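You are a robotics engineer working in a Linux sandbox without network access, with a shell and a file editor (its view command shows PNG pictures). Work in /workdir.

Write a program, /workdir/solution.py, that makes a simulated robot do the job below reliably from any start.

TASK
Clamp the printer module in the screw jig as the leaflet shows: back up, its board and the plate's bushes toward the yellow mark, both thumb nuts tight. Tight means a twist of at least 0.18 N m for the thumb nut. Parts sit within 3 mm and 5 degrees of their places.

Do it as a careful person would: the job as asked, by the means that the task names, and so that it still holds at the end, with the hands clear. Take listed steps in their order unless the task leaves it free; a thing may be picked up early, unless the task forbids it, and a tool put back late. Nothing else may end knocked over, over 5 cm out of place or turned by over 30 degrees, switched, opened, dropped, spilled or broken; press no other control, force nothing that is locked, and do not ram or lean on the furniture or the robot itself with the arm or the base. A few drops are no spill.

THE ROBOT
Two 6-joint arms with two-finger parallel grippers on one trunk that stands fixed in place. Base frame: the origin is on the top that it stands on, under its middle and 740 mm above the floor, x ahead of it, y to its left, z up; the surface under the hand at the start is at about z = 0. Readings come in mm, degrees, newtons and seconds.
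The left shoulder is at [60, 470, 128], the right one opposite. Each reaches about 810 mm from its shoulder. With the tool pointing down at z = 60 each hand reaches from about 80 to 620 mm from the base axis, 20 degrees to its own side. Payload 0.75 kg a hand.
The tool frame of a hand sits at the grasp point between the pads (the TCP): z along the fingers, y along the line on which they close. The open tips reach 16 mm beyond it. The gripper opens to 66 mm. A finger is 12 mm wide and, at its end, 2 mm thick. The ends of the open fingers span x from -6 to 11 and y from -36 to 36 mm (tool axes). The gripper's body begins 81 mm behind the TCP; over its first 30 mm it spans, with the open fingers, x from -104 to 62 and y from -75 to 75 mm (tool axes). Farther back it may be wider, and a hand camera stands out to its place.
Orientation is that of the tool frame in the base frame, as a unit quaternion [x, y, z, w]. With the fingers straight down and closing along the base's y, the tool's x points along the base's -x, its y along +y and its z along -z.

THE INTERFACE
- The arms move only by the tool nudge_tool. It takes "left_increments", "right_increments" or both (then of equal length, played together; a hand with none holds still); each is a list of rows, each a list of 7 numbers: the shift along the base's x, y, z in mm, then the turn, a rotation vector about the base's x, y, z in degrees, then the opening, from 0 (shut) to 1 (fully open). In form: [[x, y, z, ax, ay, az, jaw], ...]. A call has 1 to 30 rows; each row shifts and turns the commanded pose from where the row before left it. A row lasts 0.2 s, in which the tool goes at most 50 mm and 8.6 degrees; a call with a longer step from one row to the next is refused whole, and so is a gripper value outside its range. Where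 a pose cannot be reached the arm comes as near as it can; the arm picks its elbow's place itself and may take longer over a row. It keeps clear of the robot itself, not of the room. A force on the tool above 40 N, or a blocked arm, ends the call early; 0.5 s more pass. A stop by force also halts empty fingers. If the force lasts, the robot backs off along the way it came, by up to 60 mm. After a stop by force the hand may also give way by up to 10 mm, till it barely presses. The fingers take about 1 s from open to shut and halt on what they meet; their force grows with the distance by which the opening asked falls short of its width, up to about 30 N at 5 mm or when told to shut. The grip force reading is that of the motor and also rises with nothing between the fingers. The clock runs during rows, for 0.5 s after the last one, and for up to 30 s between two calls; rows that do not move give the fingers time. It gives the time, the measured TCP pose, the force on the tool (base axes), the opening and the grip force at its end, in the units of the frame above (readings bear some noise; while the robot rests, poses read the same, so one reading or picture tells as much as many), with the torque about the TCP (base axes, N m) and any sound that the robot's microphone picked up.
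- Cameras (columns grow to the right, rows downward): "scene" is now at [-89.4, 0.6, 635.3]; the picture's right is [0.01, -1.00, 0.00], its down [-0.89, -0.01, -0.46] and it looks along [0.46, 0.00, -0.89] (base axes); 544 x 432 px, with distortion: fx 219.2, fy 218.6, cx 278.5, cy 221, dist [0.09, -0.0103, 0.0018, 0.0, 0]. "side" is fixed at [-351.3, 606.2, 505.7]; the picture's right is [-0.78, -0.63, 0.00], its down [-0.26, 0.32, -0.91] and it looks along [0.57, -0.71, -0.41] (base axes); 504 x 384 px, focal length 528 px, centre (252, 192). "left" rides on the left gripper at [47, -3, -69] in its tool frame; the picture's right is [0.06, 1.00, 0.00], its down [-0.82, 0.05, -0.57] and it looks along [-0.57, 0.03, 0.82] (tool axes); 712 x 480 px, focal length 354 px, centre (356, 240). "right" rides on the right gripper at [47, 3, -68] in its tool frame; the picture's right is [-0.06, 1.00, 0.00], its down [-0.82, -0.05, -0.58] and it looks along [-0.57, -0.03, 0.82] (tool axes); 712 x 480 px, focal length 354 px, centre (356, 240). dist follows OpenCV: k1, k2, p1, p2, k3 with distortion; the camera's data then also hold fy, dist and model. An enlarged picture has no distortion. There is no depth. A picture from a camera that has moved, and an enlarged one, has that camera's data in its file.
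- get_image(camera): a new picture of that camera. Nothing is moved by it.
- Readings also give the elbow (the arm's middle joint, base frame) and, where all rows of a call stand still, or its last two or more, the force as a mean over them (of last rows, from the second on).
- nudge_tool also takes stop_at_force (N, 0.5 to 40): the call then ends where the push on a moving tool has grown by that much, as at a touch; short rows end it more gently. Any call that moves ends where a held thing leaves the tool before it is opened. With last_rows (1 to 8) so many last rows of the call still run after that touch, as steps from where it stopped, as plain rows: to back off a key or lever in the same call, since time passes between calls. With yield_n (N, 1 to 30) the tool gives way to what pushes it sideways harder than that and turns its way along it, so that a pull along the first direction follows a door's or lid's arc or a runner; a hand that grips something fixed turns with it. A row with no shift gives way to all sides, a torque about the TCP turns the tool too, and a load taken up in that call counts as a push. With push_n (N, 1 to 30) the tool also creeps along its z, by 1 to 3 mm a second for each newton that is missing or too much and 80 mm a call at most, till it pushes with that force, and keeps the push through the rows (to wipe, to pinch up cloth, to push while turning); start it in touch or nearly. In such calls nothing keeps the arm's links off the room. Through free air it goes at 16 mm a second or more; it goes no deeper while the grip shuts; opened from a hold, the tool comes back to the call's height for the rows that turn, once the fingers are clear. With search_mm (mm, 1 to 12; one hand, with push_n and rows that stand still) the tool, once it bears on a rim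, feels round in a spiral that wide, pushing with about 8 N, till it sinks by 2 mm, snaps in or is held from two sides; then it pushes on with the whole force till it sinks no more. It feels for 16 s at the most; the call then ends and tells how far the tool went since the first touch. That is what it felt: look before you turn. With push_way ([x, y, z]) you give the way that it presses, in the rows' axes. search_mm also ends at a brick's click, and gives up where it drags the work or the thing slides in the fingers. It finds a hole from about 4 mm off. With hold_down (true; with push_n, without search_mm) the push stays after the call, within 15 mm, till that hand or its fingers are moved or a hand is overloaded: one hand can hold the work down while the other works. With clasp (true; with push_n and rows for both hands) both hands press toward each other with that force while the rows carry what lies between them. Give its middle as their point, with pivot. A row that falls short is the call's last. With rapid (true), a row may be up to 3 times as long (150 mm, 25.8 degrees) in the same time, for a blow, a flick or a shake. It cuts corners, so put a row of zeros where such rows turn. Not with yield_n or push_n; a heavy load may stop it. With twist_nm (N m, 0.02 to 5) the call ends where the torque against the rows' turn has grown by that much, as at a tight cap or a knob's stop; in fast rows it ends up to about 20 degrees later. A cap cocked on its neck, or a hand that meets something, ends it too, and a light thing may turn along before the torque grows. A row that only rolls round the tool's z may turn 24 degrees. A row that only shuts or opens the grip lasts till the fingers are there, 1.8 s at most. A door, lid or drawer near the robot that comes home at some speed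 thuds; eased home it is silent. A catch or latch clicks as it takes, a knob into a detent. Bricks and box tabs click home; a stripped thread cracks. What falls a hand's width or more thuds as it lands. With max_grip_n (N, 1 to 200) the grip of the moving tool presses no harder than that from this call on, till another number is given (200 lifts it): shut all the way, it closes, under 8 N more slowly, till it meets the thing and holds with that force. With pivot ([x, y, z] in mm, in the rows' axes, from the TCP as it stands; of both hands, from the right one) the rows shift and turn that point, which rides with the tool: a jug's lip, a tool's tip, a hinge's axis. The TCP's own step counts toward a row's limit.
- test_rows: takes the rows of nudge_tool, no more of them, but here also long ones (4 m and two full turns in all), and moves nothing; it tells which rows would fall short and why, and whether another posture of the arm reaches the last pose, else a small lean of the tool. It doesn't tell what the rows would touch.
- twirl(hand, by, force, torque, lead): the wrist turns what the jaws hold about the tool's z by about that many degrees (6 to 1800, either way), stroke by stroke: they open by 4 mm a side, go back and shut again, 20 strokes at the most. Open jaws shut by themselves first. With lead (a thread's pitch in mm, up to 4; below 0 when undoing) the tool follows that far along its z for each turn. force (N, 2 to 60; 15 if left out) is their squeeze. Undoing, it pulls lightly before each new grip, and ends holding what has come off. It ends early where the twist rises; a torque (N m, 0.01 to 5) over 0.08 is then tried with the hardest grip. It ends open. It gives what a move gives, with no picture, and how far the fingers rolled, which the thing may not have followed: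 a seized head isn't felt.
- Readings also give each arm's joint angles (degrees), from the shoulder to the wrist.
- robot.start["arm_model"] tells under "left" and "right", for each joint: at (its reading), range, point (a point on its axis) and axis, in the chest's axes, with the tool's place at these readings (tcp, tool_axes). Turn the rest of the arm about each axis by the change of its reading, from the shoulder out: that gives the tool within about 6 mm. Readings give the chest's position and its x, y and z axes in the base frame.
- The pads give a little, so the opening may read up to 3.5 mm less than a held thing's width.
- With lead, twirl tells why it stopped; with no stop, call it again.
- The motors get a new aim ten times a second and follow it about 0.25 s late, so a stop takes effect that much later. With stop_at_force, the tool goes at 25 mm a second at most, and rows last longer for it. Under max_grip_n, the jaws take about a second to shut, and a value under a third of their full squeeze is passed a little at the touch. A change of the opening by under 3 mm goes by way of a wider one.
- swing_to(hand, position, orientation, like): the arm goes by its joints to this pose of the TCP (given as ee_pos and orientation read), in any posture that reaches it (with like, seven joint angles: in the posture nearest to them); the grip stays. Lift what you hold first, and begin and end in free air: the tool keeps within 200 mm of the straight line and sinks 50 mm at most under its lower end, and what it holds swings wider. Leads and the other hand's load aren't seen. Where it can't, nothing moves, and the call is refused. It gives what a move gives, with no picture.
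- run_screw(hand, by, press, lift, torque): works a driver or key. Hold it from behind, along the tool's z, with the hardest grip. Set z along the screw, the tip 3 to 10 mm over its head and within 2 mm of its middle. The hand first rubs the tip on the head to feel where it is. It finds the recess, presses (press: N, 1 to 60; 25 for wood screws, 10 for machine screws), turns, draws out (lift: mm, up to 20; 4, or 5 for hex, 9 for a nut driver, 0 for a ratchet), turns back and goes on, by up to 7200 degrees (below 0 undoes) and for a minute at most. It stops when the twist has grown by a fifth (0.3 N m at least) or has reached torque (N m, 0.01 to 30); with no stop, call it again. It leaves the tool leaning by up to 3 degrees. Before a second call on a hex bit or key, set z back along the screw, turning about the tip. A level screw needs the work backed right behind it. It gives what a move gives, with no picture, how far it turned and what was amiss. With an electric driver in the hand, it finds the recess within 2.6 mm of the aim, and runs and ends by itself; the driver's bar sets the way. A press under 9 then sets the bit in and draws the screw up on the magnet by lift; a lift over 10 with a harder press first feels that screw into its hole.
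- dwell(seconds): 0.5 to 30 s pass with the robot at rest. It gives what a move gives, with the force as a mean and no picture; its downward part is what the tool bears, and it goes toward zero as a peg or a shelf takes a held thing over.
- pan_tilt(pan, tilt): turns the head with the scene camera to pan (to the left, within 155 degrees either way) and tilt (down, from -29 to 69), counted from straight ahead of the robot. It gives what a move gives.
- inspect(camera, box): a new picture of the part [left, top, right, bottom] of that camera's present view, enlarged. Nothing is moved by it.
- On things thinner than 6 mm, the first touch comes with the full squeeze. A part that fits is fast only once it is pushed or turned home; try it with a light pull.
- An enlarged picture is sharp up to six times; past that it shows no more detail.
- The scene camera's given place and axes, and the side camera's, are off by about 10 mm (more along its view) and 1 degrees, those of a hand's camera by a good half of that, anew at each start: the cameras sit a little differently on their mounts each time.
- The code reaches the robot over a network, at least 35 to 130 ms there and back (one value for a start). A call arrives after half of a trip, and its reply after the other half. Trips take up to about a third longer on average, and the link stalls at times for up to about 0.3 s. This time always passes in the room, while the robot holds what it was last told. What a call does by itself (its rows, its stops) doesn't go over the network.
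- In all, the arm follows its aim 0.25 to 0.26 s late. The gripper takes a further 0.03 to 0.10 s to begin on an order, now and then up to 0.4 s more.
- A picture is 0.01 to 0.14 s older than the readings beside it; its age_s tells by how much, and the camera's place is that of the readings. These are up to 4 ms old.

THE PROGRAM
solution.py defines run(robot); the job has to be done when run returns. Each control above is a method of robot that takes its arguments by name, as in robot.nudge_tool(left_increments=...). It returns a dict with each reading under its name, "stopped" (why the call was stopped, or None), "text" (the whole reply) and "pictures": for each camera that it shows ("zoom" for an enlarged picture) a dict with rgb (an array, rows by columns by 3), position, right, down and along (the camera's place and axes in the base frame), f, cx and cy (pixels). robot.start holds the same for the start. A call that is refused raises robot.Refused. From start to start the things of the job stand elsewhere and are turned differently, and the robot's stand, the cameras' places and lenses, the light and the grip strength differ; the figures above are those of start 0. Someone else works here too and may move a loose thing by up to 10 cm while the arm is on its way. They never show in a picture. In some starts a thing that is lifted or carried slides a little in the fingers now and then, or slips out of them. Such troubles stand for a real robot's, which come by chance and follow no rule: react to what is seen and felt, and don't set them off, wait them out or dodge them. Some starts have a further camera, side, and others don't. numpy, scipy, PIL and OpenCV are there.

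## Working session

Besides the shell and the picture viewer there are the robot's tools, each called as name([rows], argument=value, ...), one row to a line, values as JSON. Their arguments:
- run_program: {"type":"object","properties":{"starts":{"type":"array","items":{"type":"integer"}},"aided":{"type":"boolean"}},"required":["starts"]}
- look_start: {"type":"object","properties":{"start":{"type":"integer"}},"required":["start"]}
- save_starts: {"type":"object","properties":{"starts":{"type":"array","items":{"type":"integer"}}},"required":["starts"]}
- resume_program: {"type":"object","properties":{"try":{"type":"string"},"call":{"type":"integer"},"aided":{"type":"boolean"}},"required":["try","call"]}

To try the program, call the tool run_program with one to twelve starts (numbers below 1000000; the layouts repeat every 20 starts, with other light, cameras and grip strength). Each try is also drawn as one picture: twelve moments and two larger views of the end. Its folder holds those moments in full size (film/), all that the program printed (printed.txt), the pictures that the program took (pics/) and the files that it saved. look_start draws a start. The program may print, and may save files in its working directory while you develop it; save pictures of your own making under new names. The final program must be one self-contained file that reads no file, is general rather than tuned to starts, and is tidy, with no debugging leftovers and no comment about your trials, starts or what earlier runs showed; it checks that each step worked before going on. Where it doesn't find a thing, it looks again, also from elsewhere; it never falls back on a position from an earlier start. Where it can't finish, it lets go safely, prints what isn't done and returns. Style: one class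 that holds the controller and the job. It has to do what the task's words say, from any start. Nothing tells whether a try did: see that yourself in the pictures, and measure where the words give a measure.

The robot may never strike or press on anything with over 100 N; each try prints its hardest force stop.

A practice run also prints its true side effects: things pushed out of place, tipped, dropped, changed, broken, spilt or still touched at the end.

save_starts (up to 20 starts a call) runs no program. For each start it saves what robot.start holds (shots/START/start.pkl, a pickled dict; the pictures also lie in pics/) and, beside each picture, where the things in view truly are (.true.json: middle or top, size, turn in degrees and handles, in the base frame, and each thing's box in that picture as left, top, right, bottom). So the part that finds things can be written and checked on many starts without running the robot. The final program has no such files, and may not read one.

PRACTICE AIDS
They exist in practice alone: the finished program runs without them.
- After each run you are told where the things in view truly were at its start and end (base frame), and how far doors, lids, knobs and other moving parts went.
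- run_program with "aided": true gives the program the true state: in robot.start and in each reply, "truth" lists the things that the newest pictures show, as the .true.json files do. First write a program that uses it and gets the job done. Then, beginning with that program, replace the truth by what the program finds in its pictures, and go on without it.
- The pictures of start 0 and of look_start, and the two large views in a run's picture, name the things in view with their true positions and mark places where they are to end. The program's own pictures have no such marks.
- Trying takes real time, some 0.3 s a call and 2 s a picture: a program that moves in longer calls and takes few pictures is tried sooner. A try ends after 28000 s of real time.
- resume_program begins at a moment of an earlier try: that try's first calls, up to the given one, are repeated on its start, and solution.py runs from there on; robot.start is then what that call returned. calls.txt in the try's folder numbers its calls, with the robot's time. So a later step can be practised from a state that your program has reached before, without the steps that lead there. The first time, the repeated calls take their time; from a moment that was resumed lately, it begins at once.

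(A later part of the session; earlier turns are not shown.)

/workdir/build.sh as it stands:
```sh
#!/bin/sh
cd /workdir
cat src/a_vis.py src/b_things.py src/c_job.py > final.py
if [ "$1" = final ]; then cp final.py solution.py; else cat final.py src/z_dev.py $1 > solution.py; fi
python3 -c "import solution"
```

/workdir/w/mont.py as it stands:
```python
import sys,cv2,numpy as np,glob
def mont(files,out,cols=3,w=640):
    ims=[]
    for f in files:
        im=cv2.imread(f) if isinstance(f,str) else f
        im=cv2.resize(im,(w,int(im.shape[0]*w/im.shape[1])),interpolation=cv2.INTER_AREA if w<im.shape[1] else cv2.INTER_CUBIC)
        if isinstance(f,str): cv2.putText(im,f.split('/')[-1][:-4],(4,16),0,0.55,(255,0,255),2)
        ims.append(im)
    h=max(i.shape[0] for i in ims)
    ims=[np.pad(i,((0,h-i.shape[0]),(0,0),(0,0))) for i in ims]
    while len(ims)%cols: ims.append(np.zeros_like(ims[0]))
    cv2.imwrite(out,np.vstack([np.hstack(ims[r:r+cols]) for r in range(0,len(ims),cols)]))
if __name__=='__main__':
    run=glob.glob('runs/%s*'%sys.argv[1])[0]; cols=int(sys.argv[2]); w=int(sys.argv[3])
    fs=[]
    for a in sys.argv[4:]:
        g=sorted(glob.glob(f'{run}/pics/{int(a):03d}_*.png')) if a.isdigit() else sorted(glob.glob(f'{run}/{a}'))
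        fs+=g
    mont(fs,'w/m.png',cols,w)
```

run_program(starts=[2008,2009,2010,2011,2012,2013,2014,2015,2016,2017,2018,2019], aided=false)

```text
start 2008: the program ran to its end; ended at 603 s after 375 calls; force stops 0; side effects: none; picture: runs/035_start2008/film.png
truly, at the start (base frame, mm): module nest middle [130.0, -9.0, 11.0], turned 98.0 degrees; bare printer module middle [408.0, 163.0, 16.0], turned 89.0 degrees; guide plate middle [281.0, -322.0, 11.0], turned -164.0 degrees; thumb nut middle [430.0, -148.0, 8.0], turned -57.0 degrees; thumb nut middle [220.0, -103.0, 8.0], turned -79.0 degrees; screw jig leaflet middle [624.0, -40.0, 133.0], turned -90.0 degrees
truly, at the end (base frame, mm): module nest middle [316.0, -40.0, 23.0], turned 90.0 degrees; bare printer module middle [319.0, -40.0, 33.0], turned 90.0 degrees; guide plate middle [323.0, -39.0, 60.0], turned -90.0 degrees; thumb nut middle [315.0, 18.0, 63.0], turned 56.0 degrees; thumb nut middle [315.0, -98.0, 63.0], turned 24.0 degrees; top case middle [315.0, 450.0, 16.0], turned -88.0 degrees; solder reel middle [515.0, -460.0, 15.0], turned 130.0 degrees; display middle [365.0, 575.0, 5.0], turned -93.0 degrees; keypad middle [270.0, 575.0, 7.0], turned -85.0 degrees; printer cover middle [465.0, 560.0, 18.0], turned -86.0 degrees; pink display cloth middle [594.0, 388.0, 20.0]; solder reel middle [545.0, -550.0, 15.0], turned 90.0 degrees; solder reel middle [625.0, -490.0, 15.0], turned 170.0 degrees; bottom case middle [345.0, 710.0, 25.0], turned -90.0 degrees
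Setback: the nest is not where it was
The module is clamped and both nuts are tight.

start 2009: the program ran to its end; ended at 573 s after 350 calls; force stops 0; side effects: none; picture: runs/035_start2009/film.png
truly, at the start (base frame, mm): module nest middle [444.0, 35.0, 11.0], turned -79.0 degrees; bare printer module middle [347.0, 223.0, 16.0], turned 87.0 degrees; guide plate middle [282.0, -339.0, 11.0], turned 82.0 degrees; thumb nut middle [357.0, 134.0, 8.0], turned -85.0 degrees; thumb nut middle [180.0, -36.0, 8.0], turned 87.0 degrees; screw jig leaflet middle [630.0, 28.0, 133.0], turned -90.0 degrees; solder reel middle [515.0, -410.0, 15.0], turned 130.0 degrees; top case middle [315.0, 500.0, 16.0], turned -88.0 degrees
truly, at the end (base frame, mm): module nest middle [315.0, 11.0, 23.0], turned -90.0 degrees; bare printer module middle [317.0, 11.0, 33.0], turned 91.0 degrees; guide plate middle [323.0, 11.0, 60.0], turned -90.0 degrees; thumb nut middle [315.0, 68.0, 63.0], turned 4.0 degrees; thumb nut middle [315.0, -48.0, 63.0], turned 129.0 degrees; top case middle [315.0, 500.0, 16.0], turned -88.0 degrees; solder reel middle [515.0, -410.0, 15.0], turned 130.0 degrees; solder reel middle [545.0, -500.0, 15.0], turned 90.0 degrees; display middle [365.0, 625.0, 5.0], turned -93.0 degrees; pink display cloth middle [594.0, 438.0, 20.0]; keypad middle [270.0, 625.0, 7.0], turned -85.0 degrees; printer cover middle [465.0, 610.0, 18.0], turned -86.0 degrees; solder reel middle [625.0, -440.0, 15.0], turned 170.0 degrees; bottom case middle [345.0, 760.0, 25.0], turned -90.0 degrees
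Setback: the plate is not where it was
The module is clamped and both nuts are tight.

start 2010: the program ran to its end; ended at 633 s after 384 calls; force stops 0; side effects: none; picture: runs/035_start2010/film.png
truly, at the start (base frame, mm): module nest middle [285.0, 190.0, 11.0], turned 151.0 degrees; bare printer module middle [435.0, 196.0, 16.0], turned 82.0 degrees; guide plate middle [428.0, -65.0, 11.0], turned -118.0 degrees; thumb nut middle [227.0, 53.0, 8.0], turned -31.0 degrees; thumb nut middle [405.0, -228.0, 8.0], turned -42.0 degrees; screw jig leaflet middle [624.0, 10.0, 133.0], turned -90.0 degrees; solder reel middle [515.0, -410.0, 15.0], turned 130.0 degrees; top case middle [315.0, 500.0, 16.0], turned -88.0 degrees
truly, at the end (base frame, mm): module nest middle [315.0, 11.0, 23.0], turned -90.0 degrees; bare printer module middle [317.0, 11.0, 33.0], turned 90.0 degrees; guide plate middle [322.0, 10.0, 60.0], turned -90.0 degrees; thumb nut middle [315.0, 68.0, 63.0], turned 17.0 degrees; thumb nut middle [315.0, -48.0, 63.0], turned 65.0 degrees; top case middle [315.0, 500.0, 16.0], turned -88.0 degrees; solder reel middle [515.0, -410.0, 15.0], turned 130.0 degrees; solder reel middle [545.0, -500.0, 15.0], turned 90.0 degrees; pink display cloth middle [594.0, 438.0, 20.0]; display middle [365.0, 625.0, 5.0], turned -93.0 degrees; printer cover middle [465.0, 610.0, 18.0], turned -86.0 degrees; keypad middle [270.0, 625.0, 7.0], turned -85.0 degrees; solder reel middle [625.0, -440.0, 15.0], turned 170.0 degrees
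Setback: the left arm was stopped
The module is clamped and both nuts are tight.

start 2011: the program ran to its end; ended at 587 s after 351 calls; force stops 0; side effects: none; picture: runs/035_start2011/film.png
truly, at the start (base frame, mm): module nest middle [242.0, 222.0, 11.0], turned 143.0 degrees; bare printer module middle [426.0, 168.0, 16.0], turned 102.0 degrees; guide plate middle [362.0, -218.0, 11.0], turned 93.0 degrees; thumb nut middle [228.0, 101.0, 8.0], turned -91.0 degrees; thumb nut middle [274.0, -137.0, 8.0], turned -117.0 degrees; screw jig leaflet middle [602.0, -70.0, 133.0], turned -95.0 degrees; solder reel middle [515.0, -410.0, 15.0], turned 130.0 degrees; top case middle [315.0, 500.0, 16.0], turned -88.0 degrees
truly, at the end (base frame, mm): module nest middle [315.0, 11.0, 23.0], turned -90.0 degrees; bare printer module middle [318.0, 11.0, 33.0], turned 90.0 degrees; guide plate middle [323.0, 11.0, 60.0], turned -90.0 degrees; thumb nut middle [315.0, 68.0, 63.0], turned -6.0 degrees; thumb nut middle [315.0, -48.0, 63.0], turned -40.0 degrees; top case middle [315.0, 500.0, 16.0], turned -88.0 degrees; solder reel middle [515.0, -410.0, 15.0], turned 130.0 degrees; solder reel middle [545.0, -500.0, 15.0], turned 90.0 degrees; pink display cloth middle [594.0, 438.0, 20.0]; display middle [365.0, 625.0, 5.0], turned -93.0 degrees; printer cover middle [465.0, 610.0, 18.0], turned -86.0 degrees; keypad middle [270.0, 625.0, 7.0], turned -85.0 degrees; solder reel middle [625.0, -440.0, 15.0], turned 170.0 degrees; screw jig leaflet middle [602.0, -70.0, 133.0], turned -95.0 degrees; bottom case middle [345.0, 760.0, 25.0], turned -90.0 degrees
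The module is clamped and both nuts are tight.

start 2012: the program ran to its end; ended at 589 s after 365 calls; force stops 0; side effects: none; picture: runs/035_start2012/film.png
truly, at the start (base frame, mm): module nest middle [299.0, 249.0, 11.0], turned -26.0 degrees; bare printer module middle [380.0, 103.0, 16.0], turned 89.0 degrees; guide plate middle [361.0, -196.0, 11.0], turned 18.0 degrees; thumb nut middle [156.0, 116.0, 8.0], turned -154.0 degrees; thumb nut middle [383.0, -30.0, 8.0], turned -121.0 degrees; screw jig leaflet middle [578.0, -65.0, 133.0], turned -89.0 degrees; top case middle [265.0, 450.0, 16.0], turned -88.0 degrees; pink display cloth middle [544.0, 388.0, 20.0]
truly, at the end (base frame, mm): module nest middle [265.0, -40.0, 23.0], turned 90.0 degrees; bare printer module middle [267.0, -39.0, 33.0], turned 90.0 degrees; guide plate middle [272.0, -40.0, 60.0], turned -90.0 degrees; thumb nut middle [265.0, 18.0, 63.0], turned -64.0 degrees; thumb nut middle [265.0, -98.0, 63.0], turned -43.0 degrees; top case middle [265.0, 450.0, 16.0], turned -88.0 degrees; solder reel middle [465.0, -460.0, 15.0], turned 130.0 degrees; pink display cloth middle [544.0, 388.0, 20.0]; printer cover middle [415.0, 560.0, 18.0], turned -86.0 degrees; display middle [315.0, 575.0, 5.0], turned -93.0 degrees; solder reel middle [495.0, -550.0, 15.0], turned 90.0 degrees; keypad middle [220.0, 575.0, 7.0], turned -85.0 degrees; solder reel middle [575.0, -490.0, 15.0], turned 170.0 degrees; bottom case middle [295.0, 710.0, 25.0], turned -90.0 degrees; screw jig leaflet middle [578.0, -65.0, 133.0], turned -89.0 degrees; terminal leaflet middle [589.0, 710.0, 133.0], turned -90.0 degrees
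Setback: the nut 2 is not where it was
The module is clamped and both nuts are tight.

start 2013: the program ran to its end; ended at 932 s after 637 calls; force stops 1, the hardest at 40 N; side effects: none; picture: runs/035_start2013/film.png
truly, at the start (base frame, mm): module nest middle [204.0, 298.0, 11.0], turned -118.0 degrees; bare printer module middle [351.0, 171.0, 16.0], turned 117.0 degrees; guide plate middle [267.0, -190.0, 11.0], turned -110.0 degrees; thumb nut middle [354.0, 57.0, 8.0], turned 143.0 degrees; thumb nut middle [324.0, -63.0, 8.0], turned 23.0 degrees; screw jig leaflet middle [524.0, 10.0, 133.0], turned -90.0 degrees; solder reel middle [415.0, -410.0, 15.0], turned 130.0 degrees; top case middle [215.0, 500.0, 16.0], turned -88.0 degrees; pink display cloth middle [494.0, 438.0, 20.0]
truly, at the end (base frame, mm): module nest middle [215.0, 10.0, 23.0], turned -90.0 degrees; bare printer module middle [218.0, 10.0, 33.0], turned 90.0 degrees; guide plate middle [222.0, 10.0, 60.0], turned -90.0 degrees; thumb nut middle [215.0, 68.0, 63.0], turned -154.0 degrees; thumb nut middle [215.0, -48.0, 63.0], turned 129.0 degrees; solder reel middle [415.0, -410.0, 15.0], turned 130.0 degrees; pink display cloth middle [494.0, 438.0, 20.0]; solder reel middle [445.0, -500.0, 15.0], turned 90.0 degrees; top case middle [215.0, 500.0, 16.0], turned -88.0 degrees; solder reel middle [525.0, -440.0, 15.0], turned 170.0 degrees; printer cover middle [365.0, 610.0, 18.0], turned -86.0 degrees; display middle [265.0, 625.0, 5.0], turned -93.0 degrees; keypad middle [170.0, 625.0, 7.0], turned -85.0 degrees; screw jig leaflet middle [524.0, 10.0, 133.0], turned -90.0 degrees
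Setback: the nest is not where it was
Setback: the plate does not go into its place
Setback: the plate does not go into its place
Setback: the right arm was stopped
The module is clamped and both nuts are tight.

start 2014: the program ran to its end; ended at 608 s after 372 calls; force stops 0; side effects: none; picture: runs/035_start2014/film.png
truly, at the start (base frame, mm): module nest middle [257.0, 183.0, 11.0], turned -76.0 degrees; bare printer module middle [413.0, 117.0, 16.0], turned 69.0 degrees; guide plate middle [169.0, -314.0, 11.0], turned 13.0 degrees; thumb nut middle [395.0, -295.0, 8.0], turned -55.0 degrees; thumb nut middle [341.0, -226.0, 8.0], turned 165.0 degrees; screw jig leaflet middle [615.0, -57.0, 133.0], turned -89.0 degrees; solder reel middle [515.0, -510.0, 15.0], turned 130.0 degrees; top case middle [315.0, 400.0, 16.0], turned -88.0 degrees
truly, at the end (base frame, mm): module nest middle [315.0, -90.0, 23.0], turned 90.0 degrees; bare printer module middle [317.0, -88.0, 33.0], turned 90.0 degrees; guide plate middle [322.0, -90.0, 60.0], turned -90.0 degrees; thumb nut middle [315.0, -148.0, 63.0], turned 54.0 degrees; thumb nut middle [315.0, -32.0, 63.0], turned -88.0 degrees; top case middle [315.0, 400.0, 16.0], turned -88.0 degrees; display middle [365.0, 525.0, 5.0], turned -93.0 degrees; keypad middle [270.0, 525.0, 7.0], turned -85.0 degrees; printer cover middle [465.0, 510.0, 18.0], turned -86.0 degrees; solder reel middle [515.0, -510.0, 15.0], turned 130.0 degrees; pink display cloth middle [594.0, 338.0, 20.0]; bottom case middle [345.0, 660.0, 25.0], turned -90.0 degrees; solder reel middle [545.0, -600.0, 15.0], turned 90.0 degrees; solder reel middle [625.0, -540.0, 15.0], turned 170.0 degrees;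 terminal leaflet middle [638.0, 660.0, 133.0], turned -90.0 degrees; screw jig leaflet middle [615.0, -57.0, 133.0], turned -89.0 degrees
Setback: the nest is not where it was
The module is clamped and both nuts are tight.

start 2015: the program ran to its end; ended at 588 s after 377 calls; force stops 0; side effects: none; picture: runs/035_start2015/film.png
truly, at the start (base frame, mm): module nest middle [229.0, 240.0, 11.0], turned -172.0 degrees; bare printer module middle [397.0, 185.0, 16.0], turned 106.0 degrees; guide plate middle [302.0, -345.0, 11.0], turned -136.0 degrees; thumb nut middle [415.0, -158.0, 8.0], turned 30.0 degrees; thumb nut middle [425.0, -67.0, 8.0], turned 89.0 degrees; screw jig leaflet middle [616.0, -8.0, 133.0], turned -87.0 degrees; top case middle [315.0, 450.0, 16.0], turned -88.0 degrees; solder reel middle [515.0, -460.0, 15.0], turned 130.0 degrees; pink display cloth middle [594.0, 388.0, 20.0]
truly, at the end (base frame, mm): module nest middle [316.0, -40.0, 23.0], turned -90.0 degrees; bare printer module middle [319.0, -39.0, 33.0], turned 90.0 degrees; guide plate middle [322.0, -39.0, 60.0], turned -90.0 degrees; thumb nut middle [315.0, 18.0, 63.0], turned 137.0 degrees; thumb nut middle [315.0, -98.0, 63.0], turned 163.0 degrees; top case middle [315.0, 450.0, 16.0], turned -88.0 degrees; solder reel middle [515.0, -460.0, 15.0], turned 130.0 degrees; display middle [365.0, 575.0, 5.0], turned -93.0 degrees; printer cover middle [465.0, 560.0, 18.0], turned -86.0 degrees; keypad middle [270.0, 575.0, 7.0], turned -85.0 degrees; pink display cloth middle [594.0, 388.0, 20.0]; solder reel middle [545.0, -550.0, 15.0], turned 90.0 degrees; solder reel middle [625.0, -490.0, 15.0], turned 170.0 degrees; bottom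 case middle [345.0, 710.0, 25.0], turned -90.0 degrees
Setback: the left arm was stopped
The module is clamped and both nuts are tight.

start 2016: the program ran to its end; ended at 578 s after 370 calls; force stops 0; side effects: none; picture: runs/035_start2016/film.png
truly, at the start (base frame, mm): module nest middle [118.0, -133.0, 11.0], turned 117.0 degrees; bare printer module middle [239.0, 122.0, 16.0], turned 61.0 degrees; guide plate middle [303.0, -226.0, 11.0], turned 58.0 degrees; thumb nut middle [342.0, -393.0, 8.0], turned 119.0 degrees; thumb nut middle [414.0, -127.0, 8.0], turned 144.0 degrees; printer cover middle [415.0, 560.0, 18.0], turned -86.0 degrees; top case middle [265.0, 450.0, 16.0], turned -88.0 degrees; solder reel middle [465.0, -460.0, 15.0], turned 130.0 degrees; display middle [315.0, 575.0, 5.0], turned -93.0 degrees; pink display cloth middle [544.0, 388.0, 20.0]; keypad middle [220.0, 575.0, 7.0], turned -85.0 degrees; solder reel middle [495.0, -550.0, 15.0], turned 90.0 degrees; solder reel middle [575.0, -490.0, 15.0], turned 170.0 degrees; terminal leaflet middle [588.0, 710.0, 133.0], turned -90.0 degrees; bottom case middle [295.0, 710.0, 25.0], turned -90.0 degrees; screw jig leaflet middle [578.0, -33.0, 133.0], turned -89.0 degrees
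truly, at the end (base frame, mm): module nest middle [265.0, -39.0, 23.0], turned 90.0 degrees; bare printer module middle [269.0, -42.0, 33.0], turned 90.0 degrees; guide plate middle [272.0, -39.0, 60.0], turned -90.0 degrees; thumb nut middle [265.0, -98.0, 63.0], turned -133.0 degrees; thumb nut middle [265.0, 18.0, 63.0], turned -132.0 degrees; top case middle [265.0, 450.0, 16.0], turned -88.0 degrees; solder reel middle [465.0, -460.0, 15.0], turned 130.0 degrees; pink display cloth middle [544.0, 388.0, 20.0]; printer cover middle [415.0, 560.0, 18.0], turned -86.0 degrees; display middle [315.0, 575.0, 5.0], turned -93.0 degrees; solder reel middle [495.0, -550.0, 15.0], turned 90.0 degrees; keypad middle [220.0, 575.0, 7.0], turned -85.0 degrees; solder reel middle [575.0, -490.0, 15.0], turned 170.0 degrees; bottom case middle [295.0, 710.0, 25.0], turned -90.0 degrees; terminal leaflet middle [588.0, 710.0, 133.0], turned -90.0 degrees; screw jig leaflet middle [578.0, -33.0, 133.0], turned -89.0 degrees
Setback: the nest is not where it was
The module is clamped and both nuts are tight.

start 2017: the program ran to its end; ended at 939 s after 616 calls; force stops 0; side effects: none; picture: runs/035_start2017/film.png
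truly, at the start (base frame, mm): module nest middle [205.0, 250.0, 11.0], turned -17.0 degrees; bare printer module middle [431.0, 126.0, 16.0], turned 54.0 degrees; guide plate middle [483.0, -328.0, 11.0], turned -104.0 degrees; thumb nut middle [141.0, -125.0, 8.0], turned 167.0 degrees; thumb nut middle [163.0, 33.0, 8.0], turned 12.0 degrees; screw jig leaflet middle [616.0, -8.0, 133.0], turned -94.0 degrees; solder reel middle [515.0, -460.0, 15.0], turned 130.0 degrees
truly, at the end (base frame, mm): module nest middle [315.0, -39.0, 23.0], turned -90.0 degrees; bare printer module middle [318.0, -39.0, 33.0], turned 90.0 degrees; guide plate middle [322.0, -40.0, 60.0], turned -90.0 degrees; thumb nut middle [315.0, -98.0, 63.0], turned -145.0 degrees; thumb nut middle [315.0, 18.0, 63.0], turned 94.0 degrees; top case middle [315.0, 450.0, 16.0], turned -88.0 degrees; solder reel middle [515.0, -460.0, 15.0], turned 130.0 degrees; display middle [365.0, 575.0, 5.0], turned -93.0 degrees; keypad middle [270.0, 575.0, 7.0], turned -85.0 degrees; printer cover middle [465.0, 560.0, 18.0], turned -86.0 degrees; pink display cloth middle [594.0, 388.0, 20.0]; solder reel middle [545.0, -550.0, 15.0], turned 90.0 degrees; solder reel middle [625.0, -490.0, 15.0], turned 170.0 degrees; bottom case middle [345.0, 710.0, 25.0], turned -90.0 degrees
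Setback: the nest is not where it was
Setback: the nest has turned too far in the fingers
Setback: the nest is not in the hand as it should be
Setback: the nest has turned too far in the fingers
Setback: the left arm was stopped
The module is clamped and both nuts are tight.

start 2018: the program ran to its end; ended at 716 s after 449 calls; force stops 0; side effects: none; picture: runs/035_start2018/film.png
truly, at the start (base frame, mm): module nest middle [268.0, 347.0, 11.0], turned 128.0 degrees; bare printer module middle [298.0, 170.0, 16.0], turned 68.0 degrees; guide plate middle [444.0, -73.0, 11.0], turned -112.0 degrees; thumb nut middle [455.0, 86.0, 8.0], turned -137.0 degrees; thumb nut middle [397.0, 87.0, 8.0], turned 99.0 degrees; top case middle [315.0, 500.0, 16.0], turned -88.0 degrees; screw jig leaflet middle [624.0, 10.0, 133.0], turned -90.0 degrees; pink display cloth middle [594.0, 438.0, 20.0]; printer cover middle [465.0, 610.0, 18.0], turned -86.0 degrees; display middle [365.0, 625.0, 5.0], turned -93.0 degrees; keypad middle [270.0, 625.0, 7.0], turned -85.0 degrees
truly, at the end (base frame, mm): module nest middle [315.0, 10.0, 23.0], turned 90.0 degrees; bare printer module middle [317.0, 11.0, 33.0], turned 90.0 degrees; guide plate middle [323.0, 10.0, 60.0], turned -90.0 degrees; thumb nut middle [315.0, 68.0, 63.0], turned -24.0 degrees; thumb nut middle [315.0, -48.0, 63.0], turned 92.0 degrees; top case middle [315.0, 500.0, 16.0], turned -88.0 degrees; solder reel middle [515.0, -410.0, 15.0], turned 130.0 degrees; solder reel middle [545.0, -500.0, 15.0], turned 90.0 degrees; pink display cloth middle [594.0, 438.0, 20.0]; display middle [365.0, 625.0, 5.0], turned -93.0 degrees; printer cover middle [465.0, 610.0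, 18.0], turned -86.0 degrees; keypad middle [270.0, 625.0, 7.0], turned -85.0 degrees; solder reel middle [625.0, -440.0, 15.0], turned 170.0 degrees
Setback: the nut 1 is not in the hand as it should be
Setback: the left arm was stopped
Setback: the right arm was stopped
The module is clamped and both nuts are tight.

start 2019: the program ran to its end; ended at 627 s after 401 calls; force stops 0; side effects: none; picture: runs/035_start2019/film.png
truly, at the start (base frame, mm): module nest middle [94.0, 181.0, 11.0], turned 125.0 degrees; bare printer module middle [243.0, 102.0, 16.0], turned 108.0 degrees; guide plate middle [275.0, -447.0, 11.0], turned 82.0 degrees; thumb nut middle [250.0, -248.0, 8.0], turned -54.0 degrees; thumb nut middle [316.0, -22.0, 8.0], turned 148.0 degrees; printer cover middle [365.0, 510.0, 18.0], turned -86.0 degrees; pink display cloth middle [494.0, 338.0, 20.0]; solder reel middle [415.0, -510.0, 15.0], turned 130.0 degrees; terminal leaflet middle [539.0, 660.0, 133.0], turned -90.0 degrees; display middle [265.0, 525.0, 5.0], turned -93.0 degrees; top case middle [215.0, 400.0, 16.0], turned -88.0 degrees; keypad middle [170.0, 525.0, 7.0], turned -85.0 degrees; bottom case middle [245.0, 660.0, 25.0], turned -90.0 degrees; solder reel middle [525.0, -540.0, 15.0], turned 170.0 degrees; solder reel middle [445.0, -600.0, 15.0], turned 90.0 degrees; screw jig leaflet middle [504.0, -61.0, 133.0], turned -92.0 degrees
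truly, at the end (base frame, mm): module nest middle [215.0, -90.0, 23.0], turned 90.0 degrees; bare printer module middle [218.0, -90.0, 33.0], turned 90.0 degrees; guide plate middle [223.0, -90.0, 60.0], turned -90.0 degrees; thumb nut middle [215.0, -148.0, 63.0], turned 75.0 degrees; thumb nut middle [215.0, -32.0, 63.0], turned -159.0 degrees; top case middle [215.0, 400.0, 16.0], turned -88.0 degrees; printer cover middle [365.0, 510.0, 18.0], turned -86.0 degrees; pink display cloth middle [494.0, 338.0, 20.0]; solder reel middle [415.0, -510.0, 15.0], turned 130.0 degrees; display middle [265.0, 525.0, 5.0], turned -93.0 degrees; keypad middle [170.0, 525.0, 7.0], turned -85.0 degrees; solder reel middle [525.0, -540.0, 15.0], turned 170.0 degrees; solder reel middle [445.0, -600.0, 15.0], turned 90.0 degrees; screw jig leaflet middle [504.0, -61.0, 133.0], turned -92.0 degrees; bottom case middle [245.0, 660.0, 25.0], turned -90.0 degrees; terminal leaflet middle [539.0, 660.0, 133.0], turned -90.0 degrees
Setback: the left arm was stopped
Setback: the right arm was stopped
The module is clamped and both nuts are tight.
```

```bash
cd /workdir && cp final.py final_035.py && rm -rf src_035 && cp -r src src_035 && head -c 600 runs/035_start2013/calls.txt; echo; grep -n -iE "stop|force" runs/035_start2013/calls.txt | cut -c1-200 | head; ls runs/035_start2013/pics | grep png | tr '\n' ' ' | cut -c1-2500
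```

```text
1 0.9 s swing_to
2 3.7 s nudge_tool
3 4.5 s swing_to
4 8.6 s nudge_tool
5 9.9 s pan_tilt
6 10.0 s get_image
7 11.8 s inspect
8 13.8 s inspect
9 14.8 s inspect
10 16.5 s inspect
11 17.5 s inspect
12 18.3 s inspect
13 18.9 s inspect
14 21.2 s nudge_tool
15 21.2 s get_image
16 23.0 s nudge_tool
17 23.1 s get_image
18 24.9 s nudge_tool
19 24.9 s get_image
20 27.2 s nudge_tool
21 27.2 s get_image
22 29.1 s swing_to
23 31.6 s nudge_tool
24 31.7 s get_image
25 33.8 s nudge_tool
26 33.8 s get_image
27 35.4 s nudge_tool
28 35.5 s get_image
29 36.9 s nudge_tool
30 37.9 s nudge_tool
31 39.7 s nudge_tool

000_left.png 000_right.png 000_scene.png 000_side.png 007_scene.png 008_zoom.png 009_zoom.png 010_zoom.png 011_zoom.png 013_zoom.png 014_zoom.png 015_zoom.png 017_left.png 020_left.png 022_right.png 024_right.png 028_left.png 030_left.png 033_left.png 042_scene.png 043_zoom.png 044_zoom.png 045_zoom.png 046_zoom.png 047_zoom.png 049_zoom.png 053_left.png 055_left.png 057_left.png 065_left.png 071_left.png 073_left.png 075_left.png 080_left.png 104_left.png 108_left.png 110_left.png 112_left.png 119_left.png 125_left.png 127_left.png 130_left.png 132_left.png 150_left.png 157_right.png 159_right.png 161_right.png 168_right.png 174_right.png 176_right.png 178_right.png 180_right.png 183_right.png 196_right.png 203_right.png 220_right.png 229_right.png 241_right.png 252_right.png 282_scene.png 283_zoom.png 284_zoom.png 285_zoom.png 286_zoom.png 289_right.png 291_right.png 293_right.png 300_right.png 305_right.png 307_right.png 309_right.png 311_right.png 322_right.png 327_right.png 335_right.png 342_right.png 355_right.png 367_right.png 393_scene.png 394_zoom.png 395_zoom.png 396_zoom.png 397_zoom.png 400_right.png 402_right.png 404_right.png 410_right.png 416_right.png 418_right.png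 420_right.png 423_right.png 440_right.png 443_right.png 445_right.png 447_right.png 454_right.png 460_right.png 462_right.png 464_right.png 466_right.png 489_scene.png 490_zoom.png 491_zoom.png 492_zoom.png 495_right.png 497_right.png 499_right.png 505_right.png 512_right.png 514_right.png 516_right.png 518_right.png 528_right.png 537_right.png 544_right.png 551_right.png 560_right.png 567_right.png 575_right.png 588_left.png 590_left.png 592_left.png 599_left.png 604_left.png 606_left.png 608_left.png 610_left.png 628_left.png 636_left.png 643_left.png 651_left.png 658_left.png 666_left.png 675_left.png 690_scene.png 691_zoom.png 
```

View /workdir/runs/035_start2013/film.png

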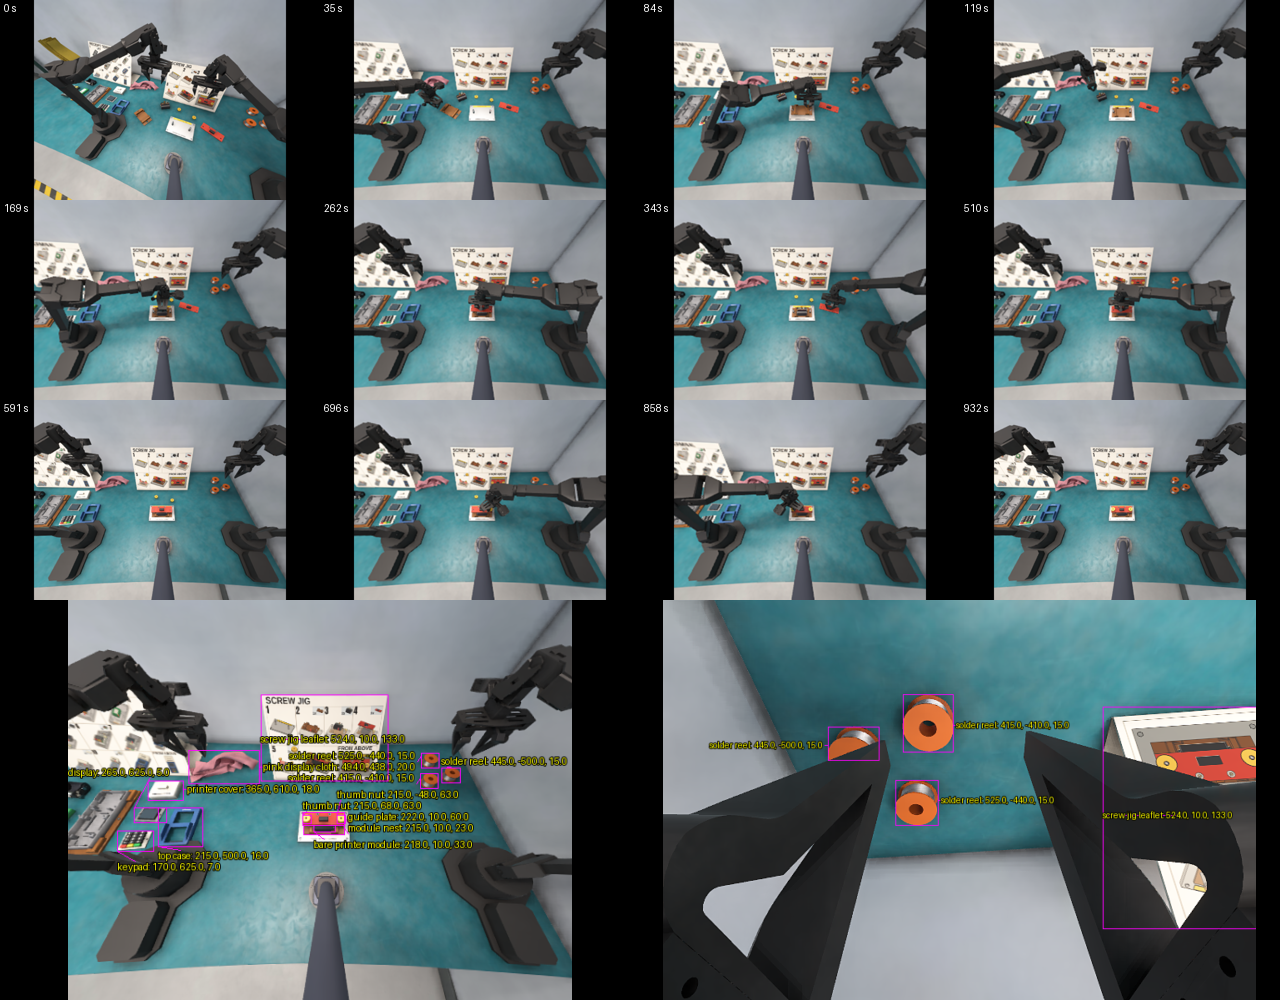

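```bash
cd /workdir && python3 w/mont.py 035_start2013 3 520 178 180 196 252 311 367 423 440 466; ./build.sh
```

```text
(no output)
```

View /workdir/w/m.png

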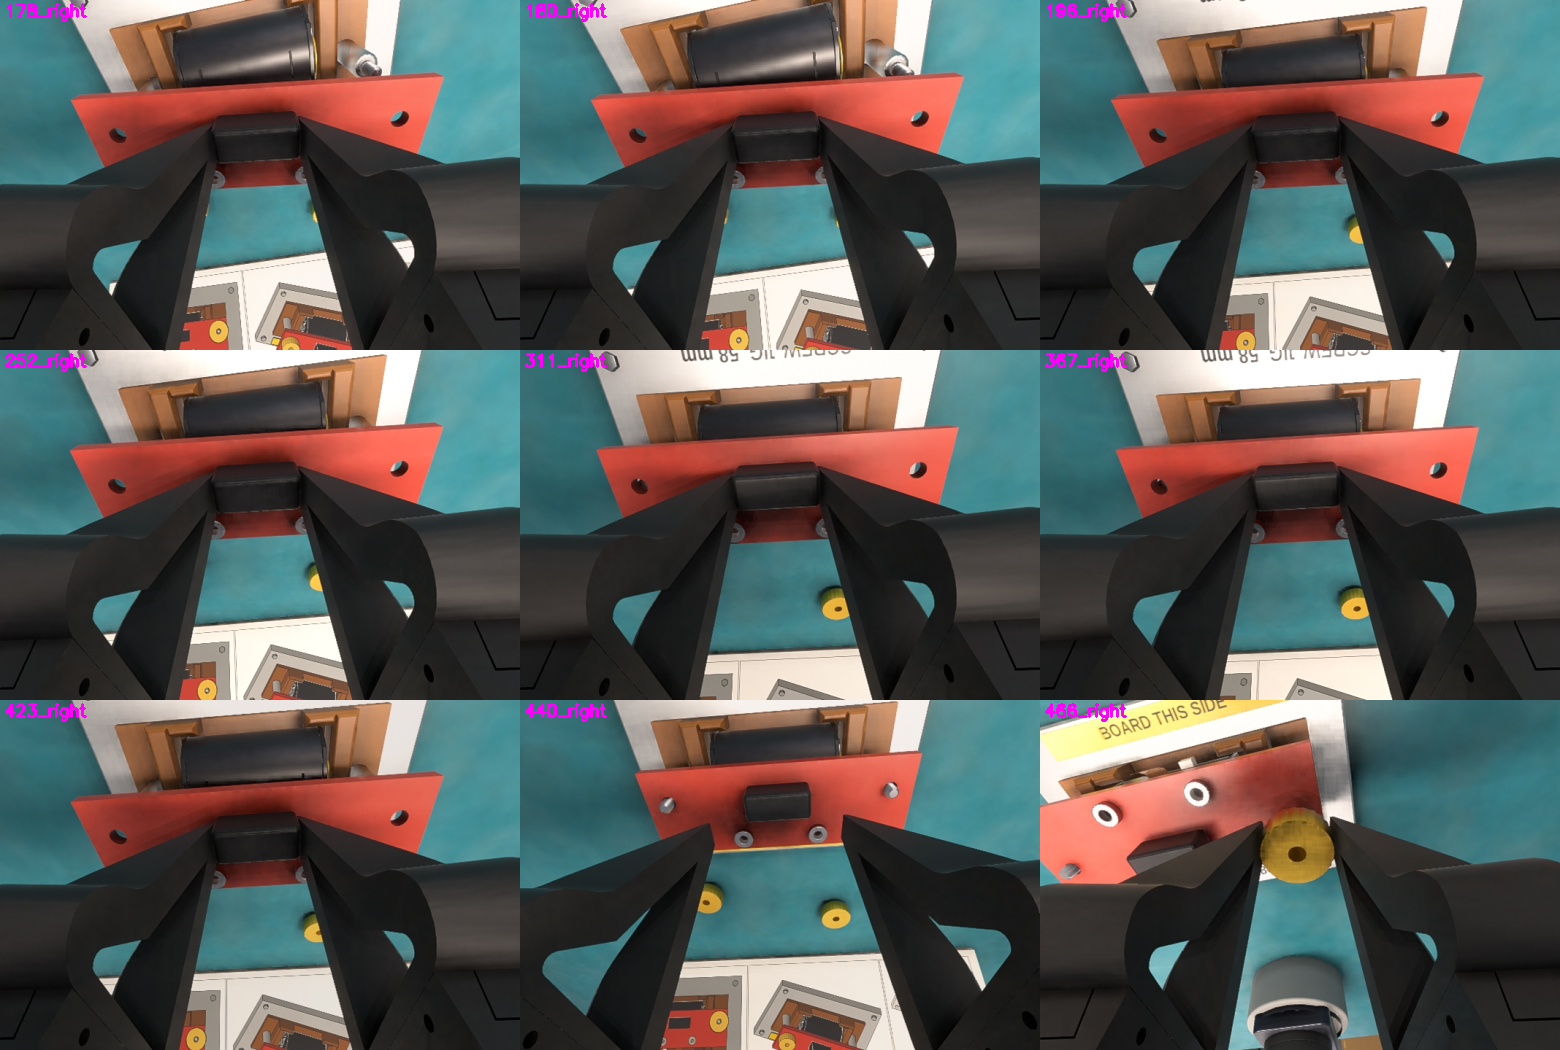

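run_program(starts=[2013,2017], aided=true)

```text
start 2013: the program ran to its end; ended at 544 s after 337 calls; force stops 0; side effects: none; picture: runs/036_start2013/film.png
truly, at the start (base frame, mm): module nest middle [204.0, 298.0, 11.0], turned -118.0 degrees; bare printer module middle [351.0, 171.0, 16.0], turned 117.0 degrees; guide plate middle [267.0, -190.0, 11.0], turned -110.0 degrees; thumb nut middle [354.0, 57.0, 8.0], turned 143.0 degrees; thumb nut middle [324.0, -63.0, 8.0], turned 23.0 degrees; screw jig leaflet middle [524.0, 10.0, 133.0], turned -90.0 degrees; solder reel middle [415.0, -410.0, 15.0], turned 130.0 degrees; top case middle [215.0, 500.0, 16.0], turned -88.0 degrees; pink display cloth middle [494.0, 438.0, 20.0]
truly, at the end (base frame, mm): module nest middle [215.0, 10.0, 23.0], turned -90.0 degrees; bare printer module middle [218.0, 11.0, 33.0], turned 90.0 degrees; guide plate middle [222.0, 10.0, 60.0], turned -90.0 degrees; thumb nut middle [215.0, 68.0, 63.0], turned -155.0 degrees; thumb nut middle [215.0, -48.0, 63.0], turned 109.0 degrees; solder reel middle [415.0, -410.0, 15.0], turned 130.0 degrees; pink display cloth middle [494.0, 438.0, 20.0]; solder reel middle [445.0, -500.0, 15.0], turned 90.0 degrees; top case middle [215.0, 500.0, 16.0], turned -88.0 degrees; solder reel middle [525.0, -440.0, 15.0], turned 170.0 degrees; printer cover middle [365.0, 610.0, 18.0], turned -86.0 degrees; display middle [265.0, 625.0, 5.0], turned -93.0 degrees; keypad middle [170.0, 625.0, 7.0], turned -85.0 degrees; screw jig leaflet middle [524.0, 10.0, 133.0], turned -90.0 degrees
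The module is clamped and both nuts are tight.
troubles []

start 2017: the program ran to its end; ended at 562 s after 345 calls; force stops 0; side effects: none; picture: runs/036_start2017/film.png
truly, at the start (base frame, mm): module nest middle [205.0, 250.0, 11.0], turned -17.0 degrees; bare printer module middle [431.0, 126.0, 16.0], turned 54.0 degrees; guide plate middle [483.0, -328.0, 11.0], turned -104.0 degrees; thumb nut middle [141.0, -125.0, 8.0], turned 167.0 degrees; thumb nut middle [163.0, 33.0, 8.0], turned 12.0 degrees; screw jig leaflet middle [616.0, -8.0, 133.0], turned -94.0 degrees; solder reel middle [515.0, -460.0, 15.0], turned 130.0 degrees
truly, at the end (base frame, mm): module nest middle [315.0, -40.0, 23.0], turned 90.0 degrees; bare printer module middle [319.0, -39.0, 33.0], turned 90.0 degrees; guide plate middle [322.0, -40.0, 60.0], turned -90.0 degrees; thumb nut middle [315.0, -98.0, 63.0], turned -149.0 degrees; thumb nut middle [315.0, 18.0, 63.0], turned 95.0 degrees; top case middle [315.0, 450.0, 16.0], turned -88.0 degrees; solder reel middle [515.0, -460.0, 15.0], turned 130.0 degrees; display middle [365.0, 575.0, 5.0], turned -93.0 degrees; keypad middle [270.0, 575.0, 7.0], turned -85.0 degrees; printer cover middle [465.0, 560.0, 18.0], turned -86.0 degrees; pink display cloth middle [594.0, 388.0, 20.0]; solder reel middle [545.0, -550.0, 15.0], turned 90.0 degrees; solder reel middle [625.0, -490.0, 15.0], turned 170.0 degrees; bottom case middle [345.0, 710.0, 25.0], turned -90.0 degrees
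The module is clamped and both nuts are tight.
troubles []
```

save_starts(starts=[2013,2017])

```text
shots/2013: start.pkl, pics/000_scene.true.json, pics/000_right.true.json, pics/000_left.true.json, pics/000_side.true.json
shots/2017: start.pkl, pics/000_scene.true.json, pics/000_right.true.json, pics/000_left.true.json, pics/000_side.true.json
```

```bash
cd /workdir && awk '/PLAN plate/{p=1} /PLAN nut/{p=0} p' runs/036_start2013/notes.txt | grep -vE "step|dip" | cut -c1-170; tail -2 runs/036_start2013/notes.txt
```

```text
[104|140] PLAN plate [ 235.68 -192.23    0.01] right cost 0.25 grasp [ 0.   3.4 26. ] [-0. -1. -0.] to jig [ 0.   0.  49.5] 0.2s
[109|151]   see plate r sup 0.78 n 130 sur 1.74 [-1.86 22.08 -3.57  2.17 -0.51  2.93] 
[109|151]   see+ plate r sup 0.99 n 153 sur 1.3 [-1.4  20.32  0.29 -1.99 -2.42  2.28] 
[111|154]   see plate r sup 1.0 n 215 sur 2.17 [-5.43  3.49  2.94 -0.01  0.28 -0.47] 
[113|155]   see plate r sup 0.99 n 283 sur 1.03 [-1.03  0.27  1.21 -0.13  0.01 -0.1 ] 
[117|162] grip right 0 -> 31.0 33.3
[119|163]   see plate r sup 0.94 n 250 sur 0.65 [ 0.43  0.66  0.21 -0.14 -0.66 -0.08] 
[124|172]   see plate r sup 0.81 n 211 sur 1.26 [ 0.05 -0.52 -0.53 -0.48  0.05 -0.24] 
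[124|172]   see+ plate r sup 0.91 n 242 sur 0.77 [ 0.13 -0.7  -0.84 -3.23  0.26 -0.17] 
[124|172]   see jig r sup 0.17 n 36 sur 0.92 [ 2.51 -4.73  1.89 -0.25 -0.35  0.94] BAD
[124|172]   true [('plate', [309.0, 5.0, 95.0], -97.0, 2)] est [278.82   7.77  83.38] off [-2.01 78.57 33.91 -3.24 -0.16 -0.33]
[126|175]   see plate r sup 0.96 n 242 sur 0.22 [-0.06  0.06 -0.07  0.13 -0.01 -0.01] 
[126|175]   see jig r sup 0.83 n 127 sur 3.08 [ 5.47 -5.49  1.24 -0.36 -2.22  5.99] 
[126|175]   true [('plate', [201.0, 39.0, 87.0], -97.0, 3)] est [183.15  40.06  76.05] off [-31.44 -20.26  26.54  -0.04   1.94  -6.  ]
[128|177]   see plate r sup 0.89 n 233 sur 0.07 [ 0.01  0.01 -0.04  0.01  0.    0.02] 
[128|177]   see+ plate r sup 0.86 n 231 sur 0.06 [ 0.03  0.01 -0.05 -0.01  0.04  0.03] 
[128|177]   see jig r sup 0.65 n 62 sur 1.01 [-0.84 -0.36 -0.56 -0.23  0.1   0.18] 
[128|177]   true [('plate', [220.0, 9.0, 88.0], -90.0, 2)] est [203.05   8.44  76.26] off [-0.01 -0.14 26.74  0.41 -0.14 -0.02]
[130|179]   see plate r sup 0.9 n 239 sur 0.04 [ 0.02 -0.    0.01 -0.02  0.01  0.  ] 
[130|179]   see+ plate r sup 0.91 n 239 sur 0.04 [ 0.02 -0.    0.01 -0.04  0.02  0.01] 
[130|179]   see jig r sup 0.61 n 55 sur 0.27 [ 0.01 -0.02  0.11 -0.11  0.    0.1 ] 
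[130|179]   true [('plate', [220.0, 9.0, 77.0], -90.0, 1)] est [202.5    8.02  65.78] off [ 0.41 -0.75 16.26 -0.12 -0.21  0.07]
[131|181]     trim [ 0.   -0.17 -0.27  0.  ] -> [-0.41  0.4  16.1   0.11 -0.09  0.19] -1.39 [-1.0, -3.6, -2.3]
[140|193]   slid in [-0.7   0.92 -0.46  0.2   0.03  0.35]
[142|196] grip right 52 -> 52.1 0.0
[145|199]   see jig r sup 1.0 n 34 sur 0.44 [-0.27 -0.22 -0.34 -0.07  0.06  0.13] 
[145|199]   see plate r sup 0.99 n 222 sur 0.59 [ 0.4  -0.16  0.07 -0.74 -0.07  0.09] 
[145|199] placed plate True [-0.36  0.99 -0.18 -0.36 -0.05  0.41]
[337|543] left offsets [ 1.15 -0.16  0.89 -0.91 -1.15  1.32] mount [-3.58  2.85  3.66  0.02  0.07  0.01]
[337|543] right offsets [ 1.84 -0.4   1.17 -0.79 -2.6   3.1 ] mount [ 0.77  3.73 -9.71 -0.49  0.41  0.38]
```

```bash
cd /workdir && python3 w/ov.py 036_start2013 2 780 124:jig 126:jig 128:jig 130:jig
```

```text
(no output)
```

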